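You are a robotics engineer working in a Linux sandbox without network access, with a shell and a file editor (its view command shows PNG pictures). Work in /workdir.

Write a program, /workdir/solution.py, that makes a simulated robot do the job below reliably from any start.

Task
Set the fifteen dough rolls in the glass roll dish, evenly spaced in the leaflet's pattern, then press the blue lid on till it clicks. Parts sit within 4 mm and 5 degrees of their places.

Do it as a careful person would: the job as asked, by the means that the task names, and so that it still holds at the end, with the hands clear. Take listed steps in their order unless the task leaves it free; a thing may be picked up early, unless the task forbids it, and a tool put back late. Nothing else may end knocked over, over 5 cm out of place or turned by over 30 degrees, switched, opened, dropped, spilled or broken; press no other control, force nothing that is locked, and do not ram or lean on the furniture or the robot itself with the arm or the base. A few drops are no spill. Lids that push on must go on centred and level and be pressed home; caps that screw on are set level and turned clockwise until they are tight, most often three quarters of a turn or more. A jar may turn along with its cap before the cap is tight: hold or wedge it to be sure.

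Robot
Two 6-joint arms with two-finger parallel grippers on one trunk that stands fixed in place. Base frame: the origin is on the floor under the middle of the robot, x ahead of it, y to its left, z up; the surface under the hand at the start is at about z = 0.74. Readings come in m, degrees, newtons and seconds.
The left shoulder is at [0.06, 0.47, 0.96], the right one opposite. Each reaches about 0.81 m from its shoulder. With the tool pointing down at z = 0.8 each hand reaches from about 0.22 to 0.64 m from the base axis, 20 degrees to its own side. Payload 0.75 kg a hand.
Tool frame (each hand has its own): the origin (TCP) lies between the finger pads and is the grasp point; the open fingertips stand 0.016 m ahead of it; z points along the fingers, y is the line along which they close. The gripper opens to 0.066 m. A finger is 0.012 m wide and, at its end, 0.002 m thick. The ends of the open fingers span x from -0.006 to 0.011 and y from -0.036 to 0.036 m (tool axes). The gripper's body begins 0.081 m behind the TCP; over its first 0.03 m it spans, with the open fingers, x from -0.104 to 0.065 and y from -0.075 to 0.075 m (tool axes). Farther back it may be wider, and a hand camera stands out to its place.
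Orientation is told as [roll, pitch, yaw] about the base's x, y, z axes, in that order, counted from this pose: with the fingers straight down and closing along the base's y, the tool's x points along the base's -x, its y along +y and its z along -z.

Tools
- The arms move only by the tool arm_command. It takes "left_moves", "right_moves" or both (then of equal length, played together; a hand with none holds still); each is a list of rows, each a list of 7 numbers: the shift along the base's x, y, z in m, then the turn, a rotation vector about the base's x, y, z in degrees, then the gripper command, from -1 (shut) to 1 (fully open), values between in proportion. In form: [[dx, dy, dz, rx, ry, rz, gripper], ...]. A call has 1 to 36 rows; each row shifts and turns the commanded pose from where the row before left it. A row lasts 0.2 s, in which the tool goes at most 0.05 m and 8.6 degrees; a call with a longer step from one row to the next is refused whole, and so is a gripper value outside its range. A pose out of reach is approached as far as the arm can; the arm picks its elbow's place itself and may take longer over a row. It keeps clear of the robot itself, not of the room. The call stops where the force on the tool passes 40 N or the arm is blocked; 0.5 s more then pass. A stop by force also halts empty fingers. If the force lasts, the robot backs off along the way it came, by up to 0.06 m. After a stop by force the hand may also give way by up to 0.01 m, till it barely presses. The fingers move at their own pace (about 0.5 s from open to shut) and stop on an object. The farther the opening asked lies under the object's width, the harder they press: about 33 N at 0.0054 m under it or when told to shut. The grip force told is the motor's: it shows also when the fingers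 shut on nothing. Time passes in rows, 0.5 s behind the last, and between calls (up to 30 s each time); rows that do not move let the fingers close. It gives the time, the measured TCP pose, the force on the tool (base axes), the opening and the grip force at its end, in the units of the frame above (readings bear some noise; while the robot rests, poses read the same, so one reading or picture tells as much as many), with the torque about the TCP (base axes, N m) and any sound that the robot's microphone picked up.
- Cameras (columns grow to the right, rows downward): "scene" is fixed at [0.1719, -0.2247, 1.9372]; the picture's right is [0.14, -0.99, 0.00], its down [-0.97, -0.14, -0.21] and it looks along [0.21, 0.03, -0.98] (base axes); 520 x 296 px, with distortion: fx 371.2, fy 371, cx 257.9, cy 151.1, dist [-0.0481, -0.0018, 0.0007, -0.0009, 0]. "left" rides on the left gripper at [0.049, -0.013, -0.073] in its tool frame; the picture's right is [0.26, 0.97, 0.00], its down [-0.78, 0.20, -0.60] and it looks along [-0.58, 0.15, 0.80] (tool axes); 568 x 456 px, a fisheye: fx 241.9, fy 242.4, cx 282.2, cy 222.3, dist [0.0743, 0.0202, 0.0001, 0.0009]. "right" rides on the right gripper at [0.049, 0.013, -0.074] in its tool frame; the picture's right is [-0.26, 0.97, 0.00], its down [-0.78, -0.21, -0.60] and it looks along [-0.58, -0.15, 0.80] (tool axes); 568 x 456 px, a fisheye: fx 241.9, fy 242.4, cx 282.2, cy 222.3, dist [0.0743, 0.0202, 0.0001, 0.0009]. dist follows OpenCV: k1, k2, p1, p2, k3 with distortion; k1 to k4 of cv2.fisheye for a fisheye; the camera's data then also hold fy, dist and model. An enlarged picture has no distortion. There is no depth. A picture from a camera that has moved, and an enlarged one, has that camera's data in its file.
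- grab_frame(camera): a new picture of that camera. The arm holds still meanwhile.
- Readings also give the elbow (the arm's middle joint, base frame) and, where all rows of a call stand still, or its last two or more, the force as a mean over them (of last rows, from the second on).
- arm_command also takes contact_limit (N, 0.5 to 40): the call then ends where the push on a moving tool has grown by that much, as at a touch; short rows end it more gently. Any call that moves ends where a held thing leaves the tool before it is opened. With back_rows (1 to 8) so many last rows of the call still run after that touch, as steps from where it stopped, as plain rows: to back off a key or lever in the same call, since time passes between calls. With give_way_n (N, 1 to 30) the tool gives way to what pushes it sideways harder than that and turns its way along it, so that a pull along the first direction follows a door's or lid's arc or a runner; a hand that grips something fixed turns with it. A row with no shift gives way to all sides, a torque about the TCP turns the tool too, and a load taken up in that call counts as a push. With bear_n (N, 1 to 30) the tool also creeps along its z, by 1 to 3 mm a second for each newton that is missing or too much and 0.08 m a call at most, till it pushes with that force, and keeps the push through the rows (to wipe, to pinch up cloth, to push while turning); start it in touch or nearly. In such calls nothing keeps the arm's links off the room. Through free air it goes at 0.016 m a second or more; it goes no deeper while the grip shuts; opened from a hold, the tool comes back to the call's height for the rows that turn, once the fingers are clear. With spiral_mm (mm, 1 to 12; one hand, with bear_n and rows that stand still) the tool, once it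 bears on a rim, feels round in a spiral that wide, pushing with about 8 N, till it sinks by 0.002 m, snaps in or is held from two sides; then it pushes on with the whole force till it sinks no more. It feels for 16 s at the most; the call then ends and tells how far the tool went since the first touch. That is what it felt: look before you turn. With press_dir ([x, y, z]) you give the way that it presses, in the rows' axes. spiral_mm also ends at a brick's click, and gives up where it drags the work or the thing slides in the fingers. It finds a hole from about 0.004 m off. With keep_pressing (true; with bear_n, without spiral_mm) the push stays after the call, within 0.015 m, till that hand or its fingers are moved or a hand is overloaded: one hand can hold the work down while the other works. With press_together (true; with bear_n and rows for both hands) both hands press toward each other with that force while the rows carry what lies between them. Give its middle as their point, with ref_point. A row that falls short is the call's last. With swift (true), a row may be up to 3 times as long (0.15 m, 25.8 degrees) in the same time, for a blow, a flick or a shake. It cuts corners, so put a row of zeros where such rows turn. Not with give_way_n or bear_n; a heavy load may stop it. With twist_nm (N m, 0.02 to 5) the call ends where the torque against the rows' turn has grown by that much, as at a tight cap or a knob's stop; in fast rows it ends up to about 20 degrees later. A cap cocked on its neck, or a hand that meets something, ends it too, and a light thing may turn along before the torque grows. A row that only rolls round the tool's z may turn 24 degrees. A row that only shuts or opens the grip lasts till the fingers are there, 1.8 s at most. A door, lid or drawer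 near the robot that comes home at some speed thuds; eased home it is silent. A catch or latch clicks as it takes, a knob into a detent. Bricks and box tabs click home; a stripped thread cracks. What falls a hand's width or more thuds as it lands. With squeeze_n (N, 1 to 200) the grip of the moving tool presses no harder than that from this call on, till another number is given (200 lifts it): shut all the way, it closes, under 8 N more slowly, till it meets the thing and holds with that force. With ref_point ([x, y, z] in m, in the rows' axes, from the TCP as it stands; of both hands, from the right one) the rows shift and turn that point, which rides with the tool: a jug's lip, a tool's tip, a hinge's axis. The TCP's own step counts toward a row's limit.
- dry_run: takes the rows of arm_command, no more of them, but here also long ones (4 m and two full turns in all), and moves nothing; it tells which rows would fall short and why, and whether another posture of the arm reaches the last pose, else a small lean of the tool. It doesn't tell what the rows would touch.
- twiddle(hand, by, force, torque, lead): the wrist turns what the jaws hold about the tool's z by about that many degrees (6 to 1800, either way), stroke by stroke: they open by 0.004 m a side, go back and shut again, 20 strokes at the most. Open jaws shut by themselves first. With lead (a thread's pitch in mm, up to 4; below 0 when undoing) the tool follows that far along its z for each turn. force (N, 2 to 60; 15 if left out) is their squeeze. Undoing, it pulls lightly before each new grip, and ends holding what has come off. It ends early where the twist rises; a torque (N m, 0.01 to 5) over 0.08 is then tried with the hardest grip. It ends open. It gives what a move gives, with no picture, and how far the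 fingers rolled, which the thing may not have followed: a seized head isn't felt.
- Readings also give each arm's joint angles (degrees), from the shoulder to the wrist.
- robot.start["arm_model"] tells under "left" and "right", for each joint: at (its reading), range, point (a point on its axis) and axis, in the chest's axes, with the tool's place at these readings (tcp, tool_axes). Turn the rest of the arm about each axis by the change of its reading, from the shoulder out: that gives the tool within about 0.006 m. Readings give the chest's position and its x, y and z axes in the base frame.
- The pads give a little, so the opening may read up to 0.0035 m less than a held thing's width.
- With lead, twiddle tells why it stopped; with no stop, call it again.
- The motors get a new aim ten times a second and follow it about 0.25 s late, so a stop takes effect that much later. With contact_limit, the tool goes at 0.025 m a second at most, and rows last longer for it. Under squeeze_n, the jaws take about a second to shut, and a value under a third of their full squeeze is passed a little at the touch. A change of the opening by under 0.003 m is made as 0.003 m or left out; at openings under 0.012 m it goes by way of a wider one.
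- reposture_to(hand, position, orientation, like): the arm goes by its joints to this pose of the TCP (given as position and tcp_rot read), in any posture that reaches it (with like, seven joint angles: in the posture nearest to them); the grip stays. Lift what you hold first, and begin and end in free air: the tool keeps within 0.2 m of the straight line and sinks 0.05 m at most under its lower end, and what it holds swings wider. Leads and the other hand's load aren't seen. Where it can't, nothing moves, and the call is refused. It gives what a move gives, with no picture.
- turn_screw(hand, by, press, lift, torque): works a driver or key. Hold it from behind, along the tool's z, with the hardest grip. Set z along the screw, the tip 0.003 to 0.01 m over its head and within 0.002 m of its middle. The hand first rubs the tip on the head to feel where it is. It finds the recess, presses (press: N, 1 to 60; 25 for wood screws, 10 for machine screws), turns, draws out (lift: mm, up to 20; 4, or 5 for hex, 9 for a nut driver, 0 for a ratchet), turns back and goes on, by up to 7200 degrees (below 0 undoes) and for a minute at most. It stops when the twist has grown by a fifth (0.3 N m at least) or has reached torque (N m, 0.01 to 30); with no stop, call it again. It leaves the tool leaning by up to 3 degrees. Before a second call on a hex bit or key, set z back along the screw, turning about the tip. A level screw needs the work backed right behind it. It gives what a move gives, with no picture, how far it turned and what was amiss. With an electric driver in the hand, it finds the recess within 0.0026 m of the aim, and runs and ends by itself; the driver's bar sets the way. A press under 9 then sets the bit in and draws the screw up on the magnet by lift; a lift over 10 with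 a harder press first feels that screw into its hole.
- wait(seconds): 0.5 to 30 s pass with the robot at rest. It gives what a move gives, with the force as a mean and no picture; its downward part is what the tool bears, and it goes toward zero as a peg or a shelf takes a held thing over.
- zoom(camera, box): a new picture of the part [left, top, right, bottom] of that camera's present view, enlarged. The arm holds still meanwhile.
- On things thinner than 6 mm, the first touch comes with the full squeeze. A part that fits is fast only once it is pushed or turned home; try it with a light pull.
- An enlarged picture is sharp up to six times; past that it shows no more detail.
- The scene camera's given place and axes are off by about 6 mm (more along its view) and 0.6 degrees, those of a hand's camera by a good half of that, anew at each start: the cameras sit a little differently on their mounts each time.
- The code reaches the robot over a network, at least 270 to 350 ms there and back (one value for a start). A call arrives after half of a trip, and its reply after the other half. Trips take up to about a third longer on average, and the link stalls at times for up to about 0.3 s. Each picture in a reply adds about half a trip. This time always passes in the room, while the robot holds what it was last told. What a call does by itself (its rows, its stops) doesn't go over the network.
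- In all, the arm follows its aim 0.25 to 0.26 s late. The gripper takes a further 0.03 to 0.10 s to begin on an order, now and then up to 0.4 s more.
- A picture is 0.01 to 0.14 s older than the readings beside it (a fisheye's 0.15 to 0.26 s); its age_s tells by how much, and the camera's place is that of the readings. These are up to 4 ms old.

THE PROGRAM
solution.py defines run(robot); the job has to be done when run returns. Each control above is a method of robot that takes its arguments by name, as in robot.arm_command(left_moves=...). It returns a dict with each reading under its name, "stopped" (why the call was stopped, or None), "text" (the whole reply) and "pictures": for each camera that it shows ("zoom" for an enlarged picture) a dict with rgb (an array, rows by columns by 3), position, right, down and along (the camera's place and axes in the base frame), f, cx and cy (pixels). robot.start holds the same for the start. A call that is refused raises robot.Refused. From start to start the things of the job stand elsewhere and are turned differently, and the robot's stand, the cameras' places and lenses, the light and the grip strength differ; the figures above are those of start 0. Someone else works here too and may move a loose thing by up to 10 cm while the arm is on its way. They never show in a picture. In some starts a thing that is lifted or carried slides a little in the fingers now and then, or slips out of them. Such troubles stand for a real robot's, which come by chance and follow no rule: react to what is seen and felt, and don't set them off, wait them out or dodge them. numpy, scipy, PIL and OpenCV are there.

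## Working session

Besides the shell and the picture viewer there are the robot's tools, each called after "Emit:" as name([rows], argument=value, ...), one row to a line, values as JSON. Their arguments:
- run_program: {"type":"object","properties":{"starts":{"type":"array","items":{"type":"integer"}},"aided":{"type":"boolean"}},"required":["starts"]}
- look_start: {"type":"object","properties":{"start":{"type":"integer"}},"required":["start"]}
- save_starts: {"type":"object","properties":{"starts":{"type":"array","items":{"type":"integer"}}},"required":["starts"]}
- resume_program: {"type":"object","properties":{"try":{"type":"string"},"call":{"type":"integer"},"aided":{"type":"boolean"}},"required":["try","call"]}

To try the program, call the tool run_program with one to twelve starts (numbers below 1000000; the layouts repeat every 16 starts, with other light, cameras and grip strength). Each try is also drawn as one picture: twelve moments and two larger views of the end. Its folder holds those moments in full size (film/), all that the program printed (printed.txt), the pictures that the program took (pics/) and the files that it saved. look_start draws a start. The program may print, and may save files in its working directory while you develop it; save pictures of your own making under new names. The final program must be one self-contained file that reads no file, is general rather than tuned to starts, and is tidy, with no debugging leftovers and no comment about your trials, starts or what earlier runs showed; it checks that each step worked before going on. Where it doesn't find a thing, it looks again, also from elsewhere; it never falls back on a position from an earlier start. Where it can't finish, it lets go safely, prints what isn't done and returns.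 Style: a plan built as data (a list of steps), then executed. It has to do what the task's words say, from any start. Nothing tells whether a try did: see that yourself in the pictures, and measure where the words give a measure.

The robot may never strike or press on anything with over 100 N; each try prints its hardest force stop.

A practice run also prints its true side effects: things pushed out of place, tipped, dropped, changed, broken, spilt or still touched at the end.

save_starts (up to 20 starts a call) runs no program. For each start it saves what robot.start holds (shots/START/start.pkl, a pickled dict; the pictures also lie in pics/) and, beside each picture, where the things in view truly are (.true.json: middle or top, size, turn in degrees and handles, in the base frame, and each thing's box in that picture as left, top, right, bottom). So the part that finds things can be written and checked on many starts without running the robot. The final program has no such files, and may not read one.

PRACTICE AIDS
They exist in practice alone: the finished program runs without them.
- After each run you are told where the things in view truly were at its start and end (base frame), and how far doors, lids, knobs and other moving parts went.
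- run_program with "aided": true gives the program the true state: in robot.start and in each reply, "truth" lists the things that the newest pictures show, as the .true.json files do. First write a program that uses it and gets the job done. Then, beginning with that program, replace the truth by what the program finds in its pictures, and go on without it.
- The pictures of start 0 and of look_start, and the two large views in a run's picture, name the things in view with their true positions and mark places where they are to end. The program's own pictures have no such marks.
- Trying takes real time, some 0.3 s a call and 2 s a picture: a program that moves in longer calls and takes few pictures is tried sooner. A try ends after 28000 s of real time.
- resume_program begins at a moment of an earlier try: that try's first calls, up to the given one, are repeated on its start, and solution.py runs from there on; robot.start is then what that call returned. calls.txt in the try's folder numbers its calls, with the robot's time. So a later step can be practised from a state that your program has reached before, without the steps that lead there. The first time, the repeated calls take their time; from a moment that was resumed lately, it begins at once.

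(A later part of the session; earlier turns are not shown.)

Emit:
run_program(starts=[14,62,94,110,5,53,101,37], aided=true)

```text
start 14: the program ran to its end; ended at 149 s after 58 calls; force stops 0; side effects: none; picture: runs/017_start14/film.png
truly, at the start (base frame, m): glass roll dish middle [0.361, -0.153, 0.767], turned -86.0 degrees; rye dough roll middle [0.294, 0.204, 0.77], turned 155.0 degrees; white dough roll middle [0.245, 0.118, 0.77], turned -40.0 degrees; poppy seed dough roll middle [0.536, 0.041, 0.758], turned 102.0 degrees; white dough roll middle [0.612, 0.299, 0.758], turned 31.0 degrees; rye dough roll middle [0.287, 0.347, 0.758], turned 55.0 degrees; white dough roll middle [0.456, 0.119, 0.77], turned 160.0 degrees; poppy seed dough roll middle [0.339, 0.108, 0.77], turned -70.0 degrees; rye dough roll middle [0.51, 0.364, 0.758], turned -169.0 degrees; poppy seed dough roll middle [0.631, 0.182, 0.758], turned 143.0 degrees; white dough roll middle [0.373, 0.27, 0.77], turned 169.0 degrees; rye dough roll middle [0.255, 0.277, 0.77], turned -75.0 degrees; white dough roll middle [0.523, 0.294, 0.77], turned -123.0 degrees; poppy seed dough roll middle [0.361, 0.342, 0.758], turned 116.0 degrees; white dough roll middle [0.623, 0.115, 0.758], turned -112.0 degrees; rye dough roll middle [0.407, 0.195, 0.77], turned 53.0 degrees
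truly, at the end (base frame, m): glass roll dish middle [0.361, -0.153, 0.767], turned -86.0 degrees; rye dough roll middle [0.294, 0.204, 0.77], turned 155.0 degrees; white dough roll middle [0.245, 0.118, 0.77], turned -40.0 degrees; poppy seed dough roll middle [0.536, 0.041, 0.758], turned 102.0 degrees; white dough roll middle [0.612, 0.299, 0.758], turned 31.0 degrees; rye dough roll middle [0.287, 0.347, 0.758], turned 55.0 degrees; white dough roll middle [0.456, 0.119, 0.77], turned 160.0 degrees; poppy seed dough roll middle [0.339, 0.108, 0.77], turned -70.0 degrees; rye dough roll middle [0.51, 0.364, 0.758], turned -169.0 degrees; poppy seed dough roll middle [0.718, 0.157, 0.758], turned 4.0 degrees; white dough roll middle [0.373, 0.27, 0.77], turned 169.0 degrees; rye dough roll middle [0.255, 0.277, 0.77], turned -75.0 degrees; white dough roll middle [0.523, 0.294, 0.77], turned -123.0 degrees; poppy seed dough roll middle [0.361, 0.342, 0.758], turned 116.0 degrees; white dough roll middle [0.623, 0.115, 0.758], turned -112.0 degrees; rye dough roll middle [0.407, 0.195, 0.77], turned 53.0 degrees
[58] Traceback (most recent call last):
  File "solution.py", line 1506, in run
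    try: _run(r)
         ~~~~^^^
  File "solution.py", line 1453, in run
    job.take(arm,roll,righting_grip(sc,arm,roll,passed if roll.axis[2]<0.3 else np.eye(3)).pose)
    ~~~~~~~~^^^^^^^^^^^^^^^^^^^^^^^^^^^^^^^^^^^^^^^^^^^^^^^^^^^^^^^^^^^^^^^^^^^^^^^^^^^^^^^^^^^^
  File "solution.py", line 1491, in g
    try: out=f(self,*a,**k); note['out']=_plain(out); return out
             ~^^^^^^^^^^^^^
  File "solution.py", line 1146, in take
    self.close_in(arm, roll, grip, UP)
    ~~~~~~~~~~~~~^^^^^^^^^^^^^^^^^^^^^
  File "solution.py", line 1491, in g
    try: out=f(self,*a,**k); note['out']=_plain(out); return out
             ~^^^^^^^^^^^^^
  File "solution.py", line 1133, in close_in
    self.see_roll([arm.look(), *other_views], roll, 0.005, rise / 2)
    ~~~~~~~~~~~~~^^^^^^^^^^^^^^^^^^^^^^^^^^^^^^^^^^^^^^^^^^^^^^^^^^^
  File "solution.py", line 1491, in g
    try: out=f(self,*a,**k); note['out']=_plain(out); return out
             ~^^^^^^^^^^^^^
  File "solution.py", line 1091, in see_roll
    raise Trouble(f"a {roll.kind} roll is not where it was")
<run_path>.Trouble: a poppy roll is not where it was

calls 59 cpu 12s

start 62: the program ran to its end; ended at 444 s after 171 calls; force stops 0; side effects: roll poppy8 is still touched; picture: runs/017_start62/film.png
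truly, at the start (base frame, m): glass roll dish middle [0.361, -0.153, 0.767], turned -86.0 degrees; rye dough roll middle [0.294, 0.204, 0.77], turned 155.0 degrees; white dough roll middle [0.245, 0.118, 0.77], turned -40.0 degrees; poppy seed dough roll middle [0.536, 0.041, 0.758], turned 102.0 degrees; white dough roll middle [0.612, 0.299, 0.758], turned 31.0 degrees; rye dough roll middle [0.287, 0.347, 0.758], turned 55.0 degrees; white dough roll middle [0.456, 0.119, 0.77], turned 160.0 degrees; poppy seed dough roll middle [0.339, 0.108, 0.77], turned -70.0 degrees; rye dough roll middle [0.51, 0.364, 0.758], turned -169.0 degrees; poppy seed dough roll middle [0.631, 0.182, 0.758], turned 143.0 degrees; white dough roll middle [0.373, 0.27, 0.77], turned 169.0 degrees; rye dough roll middle [0.255, 0.277, 0.77], turned -75.0 degrees; white dough roll middle [0.523, 0.294, 0.77], turned -123.0 degrees; poppy seed dough roll middle [0.361, 0.342, 0.758], turned 116.0 degrees; white dough roll middle [0.623, 0.115, 0.758], turned -112.0 degrees; rye dough roll middle [0.407, 0.195, 0.77], turned 53.0 degrees
truly, at the end (base frame, m): glass roll dish middle [0.361, -0.153, 0.767], turned -86.0 degrees; rye dough roll middle [0.294, 0.204, 0.77], turned 155.0 degrees; white dough roll middle [0.245, 0.118, 0.77], turned -40.0 degrees; poppy seed dough roll middle [0.536, 0.041, 0.758], turned 102.0 degrees; white dough roll middle [0.612, 0.299, 0.758], turned 31.0 degrees; rye dough roll middle [0.287, 0.347, 0.758], turned 55.0 degrees; poppy seed dough roll middle [0.339, 0.108, 0.77], turned -70.0 degrees; rye dough roll middle [0.51, 0.364, 0.758], turned -169.0 degrees; poppy seed dough roll middle [0.401, -0.006, 0.927], turned 175.0 degrees;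 white dough roll middle [0.373, 0.27, 0.77], turned 169.0 degrees; rye dough roll middle [0.255, 0.277, 0.77], turned -75.0 degrees; white dough roll middle [0.523, 0.294, 0.77], turned -123.0 degrees; poppy seed dough roll middle [0.361, 0.342, 0.758], turned 116.0 degrees; white dough roll middle [0.623, 0.115, 0.758], turned -112.0 degrees; rye dough roll middle [0.407, 0.195, 0.77], turned 53.0 degrees; roll dish lid middle [0.389, -0.514, 0.766], turned -2.0 degrees
[80] held [ 2.2 -0.   7.5] width 0.042 axis [ 0.19 -0.16 -0.97]
[98] held [1.7 0.  9.5] width 0.0395 axis [-0.16  0.2   0.97]
[116] held [2.8 0.  8.5] width 0.0418 axis [-0.19  0.17 -0.97]
[136] held [1.  0.  7.9] width 0.0397 axis [ 0.16 -0.19  0.97]
[153] held [ 0.5 -0.   7.8] width 0.042 axis [ 0.19 -0.16 -0.97]
[171] held [0.3 0.  8.4] width 0.042 axis [-0.18  0.18  0.97]
calls 172 cpu 14s

start 94: the program ran to its end; ended at 433 s after 169 calls; force stops 0; side effects: roll poppy8 is still touched; picture: runs/017_start94/film.png
truly, at the start (base frame, m): glass roll dish middle [0.361, -0.153, 0.767], turned -86.0 degrees; rye dough roll middle [0.294, 0.204, 0.77], turned 155.0 degrees; white dough roll middle [0.245, 0.118, 0.77], turned -40.0 degrees; poppy seed dough roll middle [0.536, 0.041, 0.758], turned 102.0 degrees; white dough roll middle [0.612, 0.299, 0.758], turned 31.0 degrees; rye dough roll middle [0.287, 0.347, 0.758], turned 55.0 degrees; white dough roll middle [0.456, 0.119, 0.77], turned 160.0 degrees; poppy seed dough roll middle [0.339, 0.108, 0.77], turned -70.0 degrees; rye dough roll middle [0.51, 0.364, 0.758], turned -169.0 degrees; poppy seed dough roll middle [0.631, 0.182, 0.758], turned 143.0 degrees; white dough roll middle [0.373,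 0.27, 0.77], turned 169.0 degrees; rye dough roll middle [0.255, 0.277, 0.77], turned -75.0 degrees; white dough roll middle [0.523, 0.294, 0.77], turned -123.0 degrees; poppy seed dough roll middle [0.361, 0.342, 0.758], turned 116.0 degrees; white dough roll middle [0.623, 0.115, 0.758], turned -112.0 degrees; rye dough roll middle [0.407, 0.195, 0.77], turned 53.0 degrees
truly, at the end (base frame, m): glass roll dish middle [0.361, -0.153, 0.767], turned -86.0 degrees; rye dough roll middle [0.294, 0.204, 0.77], turned 155.0 degrees; white dough roll middle [0.245, 0.118, 0.77], turned -40.0 degrees; poppy seed dough roll middle [0.536, 0.041, 0.758], turned 102.0 degrees; white dough roll middle [0.612, 0.299, 0.758], turned 31.0 degrees; rye dough roll middle [0.287, 0.347, 0.758], turned 55.0 degrees; white dough roll middle [0.456, 0.119, 0.77], turned 160.0 degrees; poppy seed dough roll middle [0.339, 0.108, 0.77], turned -70.0 degrees; rye dough roll middle [0.51, 0.364, 0.758], turned -169.0 degrees; poppy seed dough roll middle [0.395, -0.005, 0.918], turned 25.0 degrees; white dough roll middle [0.373, 0.27, 0.77], turned 169.0 degrees; rye dough roll middle [0.255, 0.277, 0.77], turned -75.0 degrees; white dough roll middle [0.523, 0.294, 0.77], turned -123.0 degrees; poppy seed dough roll middle [0.361, 0.342, 0.758], turned 116.0 degrees; white dough roll middle [0.623, 0.115, 0.758], turned -112.0 degrees; rye dough roll middle [0.407, 0.195, 0.77], turned 53.0 degrees
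[79] held [-0.2 -0.   6.3] width 0.043 axis [-0.17 -0.08 -0.98]
[97] held [1.4 0.  7.9] width 0.0428 axis [-0.1  -0.17  0.98]
[114] held [-0.5  0.   9.1] width 0.042 axis [ 0.18  0.09 -0.98]
[133] held [2.4 0.  7.8] width 0.0428 axis [0.08 0.17 0.98]
[151] held [ 1.6 -0.   8.8] width 0.0406 axis [-0.15 -0.08 -0.98]
[169] held [2.5 0.  8. ] width 0.0428 axis [-0.09 -0.18  0.98]
calls 170 cpu 14s

start 110: the program ran to its end; ended at 150 s after 58 calls; force stops 0; side effects: none; picture: runs/017_start110/film.png
truly, at the start (base frame, m): glass roll dish middle [0.361, -0.153, 0.767], turned -86.0 degrees; rye dough roll middle [0.294, 0.204, 0.77], turned 155.0 degrees; white dough roll middle [0.245, 0.118, 0.77], turned -40.0 degrees; poppy seed dough roll middle [0.536, 0.041, 0.758], turned 102.0 degrees; white dough roll middle [0.612, 0.299, 0.758], turned 31.0 degrees; rye dough roll middle [0.287, 0.347, 0.758], turned 55.0 degrees; white dough roll middle [0.456, 0.119, 0.77], turned 160.0 degrees; poppy seed dough roll middle [0.339, 0.108, 0.77], turned -70.0 degrees; rye dough roll middle [0.51, 0.364, 0.758], turned -169.0 degrees; poppy seed dough roll middle [0.631, 0.182, 0.758], turned 143.0 degrees; white dough roll middle [0.373, 0.27, 0.77], turned 169.0 degrees; rye dough roll middle [0.255, 0.277, 0.77], turned -75.0 degrees; white dough roll middle [0.523, 0.294, 0.77], turned -123.0 degrees; poppy seed dough roll middle [0.361, 0.342, 0.758], turned 116.0 degrees; white dough roll middle [0.623, 0.115, 0.758], turned -112.0 degrees; rye dough roll middle [0.407, 0.195, 0.77], turned 53.0 degrees
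truly, at the end (base frame, m): glass roll dish middle [0.361, -0.153, 0.767], turned -86.0 degrees; rye dough roll middle [0.294, 0.204, 0.77], turned 155.0 degrees; white dough roll middle [0.245, 0.118, 0.77], turned -40.0 degrees; poppy seed dough roll middle [0.536, 0.041, 0.758], turned 102.0 degrees; white dough roll middle [0.612, 0.299, 0.758], turned 31.0 degrees; rye dough roll middle [0.287, 0.347, 0.758], turned 55.0 degrees; white dough roll middle [0.456, 0.119, 0.77], turned 160.0 degrees; poppy seed dough roll middle [0.339, 0.108, 0.77], turned -70.0 degrees; rye dough roll middle [0.51, 0.364, 0.758], turned -169.0 degrees; poppy seed dough roll middle [0.676, 0.134, 0.758], turned -58.0 degrees; white dough roll middle [0.373, 0.27, 0.77], turned 169.0 degrees; rye dough roll middle [0.255, 0.277, 0.77], turned -75.0 degrees; white dough roll middle [0.523, 0.294, 0.77], turned -123.0 degrees; poppy seed dough roll middle [0.361, 0.342, 0.758], turned 116.0 degrees; white dough roll middle [0.623, 0.115, 0.758], turned -112.0 degrees; rye dough roll middle [0.407, 0.195, 0.77], turned 53.0 degrees
[58] Traceback (most recent call last):
  File "solution.py", line 1506, in run
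    try: _run(r)
         ~~~~^^^
  File "solution.py", line 1453, in run
    job.take(arm,roll,righting_grip(sc,arm,roll,passed if roll.axis[2]<0.3 else np.eye(3)).pose)
    ~~~~~~~~^^^^^^^^^^^^^^^^^^^^^^^^^^^^^^^^^^^^^^^^^^^^^^^^^^^^^^^^^^^^^^^^^^^^^^^^^^^^^^^^^^^^
  File "solution.py", line 1491, in g
    try: out=f(self,*a,**k); note['out']=_plain(out); return out
             ~^^^^^^^^^^^^^
  File "solution.py", line 1146, in take
    self.close_in(arm, roll, grip, UP)
    ~~~~~~~~~~~~~^^^^^^^^^^^^^^^^^^^^^
  File "solution.py", line 1491, in g
    try: out=f(self,*a,**k); note['out']=_plain(out); return out
             ~^^^^^^^^^^^^^
  File "solution.py", line 1133, in close_in
    self.see_roll([arm.look(), *other_views], roll, 0.005, rise / 2)
    ~~~~~~~~~~~~~^^^^^^^^^^^^^^^^^^^^^^^^^^^^^^^^^^^^^^^^^^^^^^^^^^^
  File "solution.py", line 1491, in g
    try: out=f(self,*a,**k); note['out']=_plain(out); return out
             ~^^^^^^^^^^^^^
  File "solution.py", line 1091, in see_roll
    raise Trouble(f"a {roll.kind} roll is not where it was")
<run_path>.Trouble: a poppy roll is not where it was

calls 59 cpu 12s

start 5: the program ran to its end; ended at 348 s after 135 calls; force stops 0; side effects: roll poppy12 is still touched; picture: runs/017_start5/film.png
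truly, at the start (base frame, m): glass roll dish middle [0.408, -0.213, 0.767], turned -89.0 degrees; rye dough roll middle [0.386, 0.31, 0.758], turned 16.0 degrees; white dough roll middle [0.284, 0.066, 0.77], turned -41.0 degrees; poppy seed dough roll middle [0.602, -0.097, 0.758], turned -142.0 degrees; white dough roll middle [0.427, 0.214, 0.77], turned 59.0 degrees; rye dough roll middle [0.286, 0.213, 0.77], turned 109.0 degrees; white dough roll middle [0.621, -0.201, 0.758], turned 32.0 degrees; poppy seed dough roll middle [0.355, 0.135, 0.77], turned -151.0 degrees; rye dough roll middle [0.424, 0.138, 0.77], turned -101.0 degrees; poppy seed dough roll middle [0.625, 0.129, 0.763], turned -119.0 degrees; white dough roll middle [0.379, 0.059, 0.77], turned 78.0 degrees; rye dough roll middle [0.453, 0.285, 0.758], turned -3.0 degrees; white dough roll middle [0.644, 0.208, 0.758], turned 5.0 degrees; poppy seed dough roll middle [0.319, 0.283, 0.758], turned -83.0 degrees; white dough roll middle [0.486, 0.036, 0.77], turned -109.0 degrees; rye dough roll middle [0.574, 0.322, 0.758], turned 5.0 degrees
truly, at the end (base frame, m): glass roll dish middle [0.408, -0.213, 0.767], turned -89.0 degrees; rye dough roll middle [0.386, 0.31, 0.758], turned 16.0 degrees; white dough roll middle [0.284, 0.066, 0.77], turned -41.0 degrees; poppy seed dough roll middle [0.602, -0.097, 0.758], turned -142.0 degrees; white dough roll middle [0.427, 0.214, 0.77], turned 59.0 degrees; rye dough roll middle [0.286, 0.213, 0.77], turned 109.0 degrees; white dough roll middle [0.621, -0.201, 0.758], turned 32.0 degrees; poppy seed dough roll middle [0.355, 0.135, 0.77], turned -151.0 degrees; rye dough roll middle [0.424, 0.138, 0.77], turned -101.0 degrees; poppy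 seed dough roll middle [0.625, 0.129, 0.763], turned -119.0 degrees; white dough roll middle [0.379, 0.059, 0.77], turned 78.0 degrees; rye dough roll middle [0.453, 0.285, 0.758], turned -3.0 degrees; white dough roll middle [0.644, 0.208, 0.758], turned 5.0 degrees; poppy seed dough roll middle [0.4, 0.01, 0.92], turned -4.0 degrees; white dough roll middle [0.486, 0.036, 0.77], turned -109.0 degrees; rye dough roll middle [0.574, 0.322, 0.758], turned 5.0 degrees
[81] held [3.3 0.  8.8] width 0.0424 axis [-0.01  0.01  1.  ]
[99] held [-1.3  0.   7.1] width 0.0361 axis [ 0.   -0.01 -1.  ]
[117] held [-1.2 -0.   6.6] width 0.042 axis [0.01 0.   1.  ]
[135] Traceback (most recent call last):
  File "solution.py", line 1506, in run
    try: _run(r)
         ~~~~^^^
  File "solution.py", line 1456, in run
    job.pass_on(arm); arm=job.other(arm)
    ~~~~~~~~~~~^^^^^
  File "solution.py", line 1491, in g
    try: out=f(self,*a,**k); note['out']=_plain(out); return out
             ~^^^^^^^^^^^^^
  File "solution.py", line 1198, in pass_on
    giver.set_fingers(OPEN)
    ~~~~~~~~~~~~~~~~~^^^^^^
  File "solution.py", line 231, in set_fingers
    self.send([self.order] * 2, **options)
    ~~~~~~~~~^^^^^^^^^^^^^^^^^^^^^^^^^^^^^
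  File "solution.py", line 183, in send
    raise Trouble(f"a move of the {self.hand} arm ended early: {reply['stopped'] or 'out of reach'}")
<run_path>.Trouble: a move of the right arm ended early: stopped in row 2 (left hand): the held thing left the tool; the commanded pose is now the measured one

calls 136 cpu 14s

start 53: the program ran to its end; ended at 433 s after 169 calls; force stops 0; side effects: none; picture: runs/017_start53/film.png
truly, at the start (base frame, m): glass roll dish middle [0.408, -0.213, 0.767], turned -89.0 degrees; rye dough roll middle [0.386, 0.31, 0.758], turned 16.0 degrees; white dough roll middle [0.284, 0.066, 0.77], turned -41.0 degrees; poppy seed dough roll middle [0.602, -0.097, 0.758], turned -142.0 degrees; white dough roll middle [0.427, 0.214, 0.77], turned 59.0 degrees; rye dough roll middle [0.286, 0.213, 0.77], turned 109.0 degrees; white dough roll middle [0.621, -0.201, 0.758], turned 32.0 degrees; poppy seed dough roll middle [0.355, 0.135, 0.77], turned -151.0 degrees; rye dough roll middle [0.424, 0.138, 0.77], turned -101.0 degrees; poppy seed dough roll middle [0.625, 0.129, 0.763], turned -119.0 degrees; white dough roll middle [0.379, 0.06, 0.77], turned 78.0 degrees; rye dough roll middle [0.453, 0.285, 0.758], turned -3.0 degrees; white dough roll middle [0.644, 0.208, 0.758], turned 5.0 degrees; poppy seed dough roll middle [0.319, 0.283, 0.758], turned -83.0 degrees; white dough roll middle [0.486, 0.036, 0.77], turned -109.0 degrees; rye dough roll middle [0.574, 0.322, 0.758], turned 5.0 degrees
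truly, at the end (base frame, m): glass roll dish middle [0.408, -0.213, 0.767], turned -89.0 degrees; rye dough roll middle [0.386, 0.31, 0.758], turned 16.0 degrees; white dough roll middle [0.284, 0.066, 0.77], turned -41.0 degrees; poppy seed dough roll middle [0.602, -0.097, 0.758], turned -142.0 degrees; white dough roll middle [0.427, 0.214, 0.77], turned 59.0 degrees; rye dough roll middle [0.286, 0.213, 0.77], turned 109.0 degrees; white dough roll middle [0.621, -0.201, 0.758], turned 32.0 degrees; poppy seed dough roll middle [0.355, 0.135, 0.77], turned -151.0 degrees; rye dough roll middle [0.424, 0.138, 0.77], turned -101.0 degrees; poppy seed dough roll middle [0.625, 0.129, 0.763], turned -119.0 degrees; white dough roll middle [0.379, 0.06, 0.77], turned 78.0 degrees; rye dough roll middle [0.453, 0.285, 0.758], turned -3.0 degrees; white dough roll middle [0.644, 0.208, 0.758], turned 5.0 degrees; poppy seed dough roll middle [0.32, 0.007, 0.761], turned -55.0 degrees; white dough roll middle [0.486, 0.036, 0.77], turned -109.0 degrees; rye dough roll middle [0.574, 0.322, 0.758], turned 5.0 degrees
[78] held [ 3.1 -0.   8.2] width 0.0429 axis [-0.  0.  1.]
[96] held [ 1.7 -0.   8. ] width 0.0418 axis [ 0.01 -0.01 -1.  ]
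[116] held [ 3.1 -0.   7.3] width 0.0422 axis [ 0.02 -0.01  1.  ]
[134] held [ 1.7 -0.   8.2] width 0.0418 axis [-0.01  0.01 -1.  ]
[152] held [-1.1  0.   6.8] width 0.0429 axis [0.   0.01 1.  ]
[169] Traceback (most recent call last):
  File "solution.py", line 1506, in run
    try: _run(r)
         ~~~~^^^
  File "solution.py", line 1456, in run
    job.pass_on(arm); arm=job.other(arm)
    ~~~~~~~~~~~^^^^^
  File "solution.py", line 1491, in g
    try: out=f(self,*a,**k); note['out']=_plain(out); return out
             ~^^^^^^^^^^^^^
  File "solution.py", line 1199, in pass_on
    self.park(giver)
    ~~~~~~~~~^^^^^^^
  File "solution.py", line 1036, in park
    arm.move(*[back][:arm.joints_at(back, arm.joints) is not None], parked)
    ~~~~~~~~^^^^^^^^^^^^^^^^^^^^^^^^^^^^^^^^^^^^^^^^^^^^^^^^^^^^^^^^^^^^^^^
  File "solution.py", line 208, in move
    self.send(orders + orders[-1:] * rest, way)
    ~~~~~~~~~^^^^^^^^^^^^^^^^^^^^^^^^^^^^^^^^^^
  File "solution.py", line 183, in send
    raise Trouble(f"a move of the {self.hand} arm ended early: {reply['stopped'] or 'out of reach'}")
<run_path>.Trouble: a move of the right arm ended early: stopped in row 5 (left hand): the held thing left the tool; the commanded pose is now the measured one

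calls 170 cpu 15s

start 101: the program ran to its end; ended at 197 s after 77 calls; force stops 0; side effects: roll poppy12 is still touched; picture: runs/017_start101/film.png
truly, at the start (base frame, m): glass roll dish middle [0.408, -0.213, 0.767], turned -89.0 degrees; rye dough roll middle [0.386, 0.31, 0.758], turned 16.0 degrees; white dough roll middle [0.284, 0.066, 0.77], turned -41.0 degrees; poppy seed dough roll middle [0.602, -0.097, 0.758], turned -142.0 degrees; white dough roll middle [0.427, 0.214, 0.77], turned 59.0 degrees; rye dough roll middle [0.286, 0.213, 0.77], turned 109.0 degrees; white dough roll middle [0.621, -0.201, 0.758], turned 32.0 degrees; poppy seed dough roll middle [0.355, 0.135, 0.77], turned -151.0 degrees; rye dough roll middle [0.424, 0.138, 0.77], turned -101.0 degrees; poppy seed dough roll middle [0.625, 0.129, 0.763], turned -119.0 degrees; white dough roll middle [0.379, 0.06, 0.77], turned 78.0 degrees; rye dough roll middle [0.453, 0.285, 0.758], turned -3.0 degrees; white dough roll middle [0.644, 0.208, 0.758], turned 5.0 degrees; poppy seed dough roll middle [0.319, 0.283, 0.758], turned -83.0 degrees; white dough roll middle [0.486, 0.036, 0.77], turned -109.0 degrees; rye dough roll middle [0.574, 0.322, 0.758], turned 5.0 degrees
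truly, at the end (base frame, m): glass roll dish middle [0.408, -0.213, 0.767], turned -89.0 degrees; rye dough roll middle [0.386, 0.31, 0.758], turned 16.0 degrees; white dough roll middle [0.284, 0.066, 0.77], turned -41.0 degrees; poppy seed dough roll middle [0.602, -0.097, 0.758], turned -142.0 degrees; white dough roll middle [0.427, 0.214, 0.77], turned 59.0 degrees; rye dough roll middle [0.286, 0.213, 0.77], turned 109.0 degrees; white dough roll middle [0.621, -0.201, 0.758], turned 32.0 degrees; poppy seed dough roll middle [0.355, 0.135, 0.77], turned -151.0 degrees; rye dough roll middle [0.424, 0.138, 0.77], turned -101.0 degrees; poppy seed dough roll middle [0.625, 0.129, 0.763], turned -119.0 degrees; white dough roll middle [0.379, 0.06, 0.77], turned 78.0 degrees; rye dough roll middle [0.453, 0.285, 0.758], turned -3.0 degrees; white dough roll middle [0.644, 0.208, 0.758], turned 5.0 degrees; poppy seed dough roll middle [0.398, 0.061, 0.913], turned -11.0 degrees; white dough roll middle [0.486, 0.036, 0.77], turned -109.0 degrees; rye dough roll middle [0.574, 0.322, 0.758], turned 5.0 degrees
[77] Traceback (most recent call last):
  File "solution.py", line 1506, in run
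    try: _run(r)
         ~~~~^^^
  File "solution.py", line 1456, in run
    job.pass_on(arm); arm=job.other(arm)
    ~~~~~~~~~~~^^^^^
  File "solution.py", line 1491, in g
    try: out=f(self,*a,**k); note['out']=_plain(out); return out
             ~^^^^^^^^^^^^^
  File "solution.py", line 1198, in pass_on
    giver.set_fingers(OPEN)
    ~~~~~~~~~~~~~~~~~^^^^^^
  File "solution.py", line 231, in set_fingers
    self.send([self.order] * 2, **options)
    ~~~~~~~~~^^^^^^^^^^^^^^^^^^^^^^^^^^^^^
  File "solution.py", line 183, in send
    raise Trouble(f"a move of the {self.hand} arm ended early: {reply['stopped'] or 'out of reach'}")
<run_path>.Trouble: a move of the left arm ended early: stopped in row 2 (right hand): the held thing left the tool; the commanded pose is now the measured one

calls 78 cpu 13s

start 37: the program ran to its end; ended at 441 s after 168 calls; force stops 0; side effects: roll poppy12 is still touched; picture: runs/017_start37/film.png
truly, at the start (base frame, m): glass roll dish middle [0.408, -0.213, 0.767], turned -89.0 degrees; rye dough roll middle [0.386, 0.31, 0.758], turned 16.0 degrees; white dough roll middle [0.284, 0.066, 0.77], turned -41.0 degrees; poppy seed dough roll middle [0.602, -0.097, 0.758], turned -142.0 degrees; white dough roll middle [0.427, 0.214, 0.77], turned 59.0 degrees; rye dough roll middle [0.286, 0.213, 0.77], turned 109.0 degrees; white dough roll middle [0.621, -0.201, 0.758], turned 32.0 degrees; poppy seed dough roll middle [0.355, 0.135, 0.77], turned -151.0 degrees; rye dough roll middle [0.424, 0.138, 0.77], turned -101.0 degrees; poppy seed dough roll middle [0.625, 0.129, 0.763], turned -119.0 degrees; white dough roll middle [0.379, 0.059, 0.77], turned 78.0 degrees; rye dough roll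 middle [0.453, 0.285, 0.758], turned -3.0 degrees; white dough roll middle [0.644, 0.208, 0.758], turned 5.0 degrees; poppy seed dough roll middle [0.319, 0.283, 0.758], turned -83.0 degrees; white dough roll middle [0.486, 0.036, 0.77], turned -109.0 degrees; rye dough roll middle [0.574, 0.322, 0.758], turned 5.0 degrees
truly, at the end (base frame, m): glass roll dish middle [0.408, -0.213, 0.767], turned -89.0 degrees; white dough roll middle [0.284, 0.066, 0.77], turned -41.0 degrees; poppy seed dough roll middle [0.602, -0.097, 0.758], turned -142.0 degrees; rye dough roll middle [0.286, 0.213, 0.77], turned 109.0 degrees; white dough roll middle [0.621, -0.201, 0.758], turned 32.0 degrees; poppy seed dough roll middle [0.355, 0.135, 0.77], turned -151.0 degrees; poppy seed dough roll middle [0.625, 0.129, 0.763], turned -119.0 degrees; white dough roll middle [0.379, 0.059, 0.77], turned 78.0 degrees; white dough roll middle [0.644, 0.208, 0.758], turned 5.0 degrees; poppy seed dough roll middle [0.392, -0.001, 0.924], turned -161.0 degrees; white dough roll middle [0.486, 0.036, 0.77], turned -109.0 degrees; rye dough roll middle [0.574, 0.322, 0.758], turned 5.0 degrees; roll dish lid middle [0.477, -0.572, 0.766], turned 0.0 degrees; floured roll board middle [0.425, 0.137, 0.746], turned -91.0 degrees
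[79] held [ 0.8 -0.   7.5] width 0.0422 axis [0.   0.01 1.  ]
[97] held [1.7 0.  7.9] width 0.0409 axis [ 0.02 -0.   -1.  ]
[115] held [-2.   0.   7.4] width 0.0419 axis [ 0.02 -0.02  1.  ]
[132] held [ 0.4 -0.   6.9] width 0.0422 axis [-0.01  0.01 -1.  ]
[150] held [2.5 0.  8.4] width 0.0403 axis [-0. -0.  1.]
[168] held [-1.1 -0.   6.5] width 0.0422 axis [-0.01 -0.01 -1.  ]
calls 169 cpu 15s
```

```bash
cd /workdir; ls; ls dev src runs | head -150; wc -l src/*.py
```

```text
__pycache__
dev
pics
runs
shots
solution.py
src
start0
view
dev:
_all.py
an.py
ax.py
base.py
body.py
build.sh
calall.py
cam.py
cand.pkl
cand.py
cand2.py
cover.py
cp.py
drop.py
dry.py
dry2.py
dry3.py
e1.py
e2.py
e3.py
e4.py
fa.py
fit.py
fric.py
hand.py
hd.py
ho.py
hs.py
jt.py
kin.py
lagfit.py
lags.py
layouts.pkl
lb.py
lb2.py
leaf.py
leaf2.py
lib.py
lid1.py
lid2.py
lid3.py
lidlog.py
ls.py
lv.py
lv1.pkl
lv2.pkl
lw.py
mk.py
mkres.py
mont.py
nudge.pkl
ov.py
pl.py
plane.py
pn.py
po.py
poppy.pkl
pp.pkl
pp.py
pp2.py
pq.py
pr.py
pr2.py
pre.py
pres.pkl
prof.py
q1.py
q2.py
reach.py
res.py
rims.pkl
ring0.py
rs.py
scenes.pkl
score.py
seq.py
sfm.py
src_bak1
src_bak2
src_bak3
sv.py
t1.py
t10.py
t11.py
t12.py
t13.py
t14.py
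t15.py
t16.py
t17.py
t18.py
t19.py
t2.py
t20.py
t21.py
t22.py
t23.py
t24.py
t25.py
t26.py
t27.py
t28.py
t29.py
t3.py
t30.py
t31.py
t32.py
t4.py
t5.py
t6.py
t7.py
t8.py
t9.py
tg.py
tile.py
tilts.py
tp.py
tr.py
wrap.py
z.py

runs:
002_start1
003_start0
004_start0
004_start14
005_start3
005_start4
006_start3
007_start32
007_start33
007_start34
007_start37
007_start38
007_start39
007_start40
007_start41
007_start42
007_start43
007_start44
007_start45
008_start2
008_start8
009_start14
010_start14
010_start2
010_start5
010_start8
011_start53
  234 src/p1_arm.py
  152 src/p2_view.py
  123 src/p3_find.py
  138 src/p4_rims.py
  194 src/p5_scene.py
  128 src/p6_plan.py
  477 src/p7_job.py
 1446 total
```

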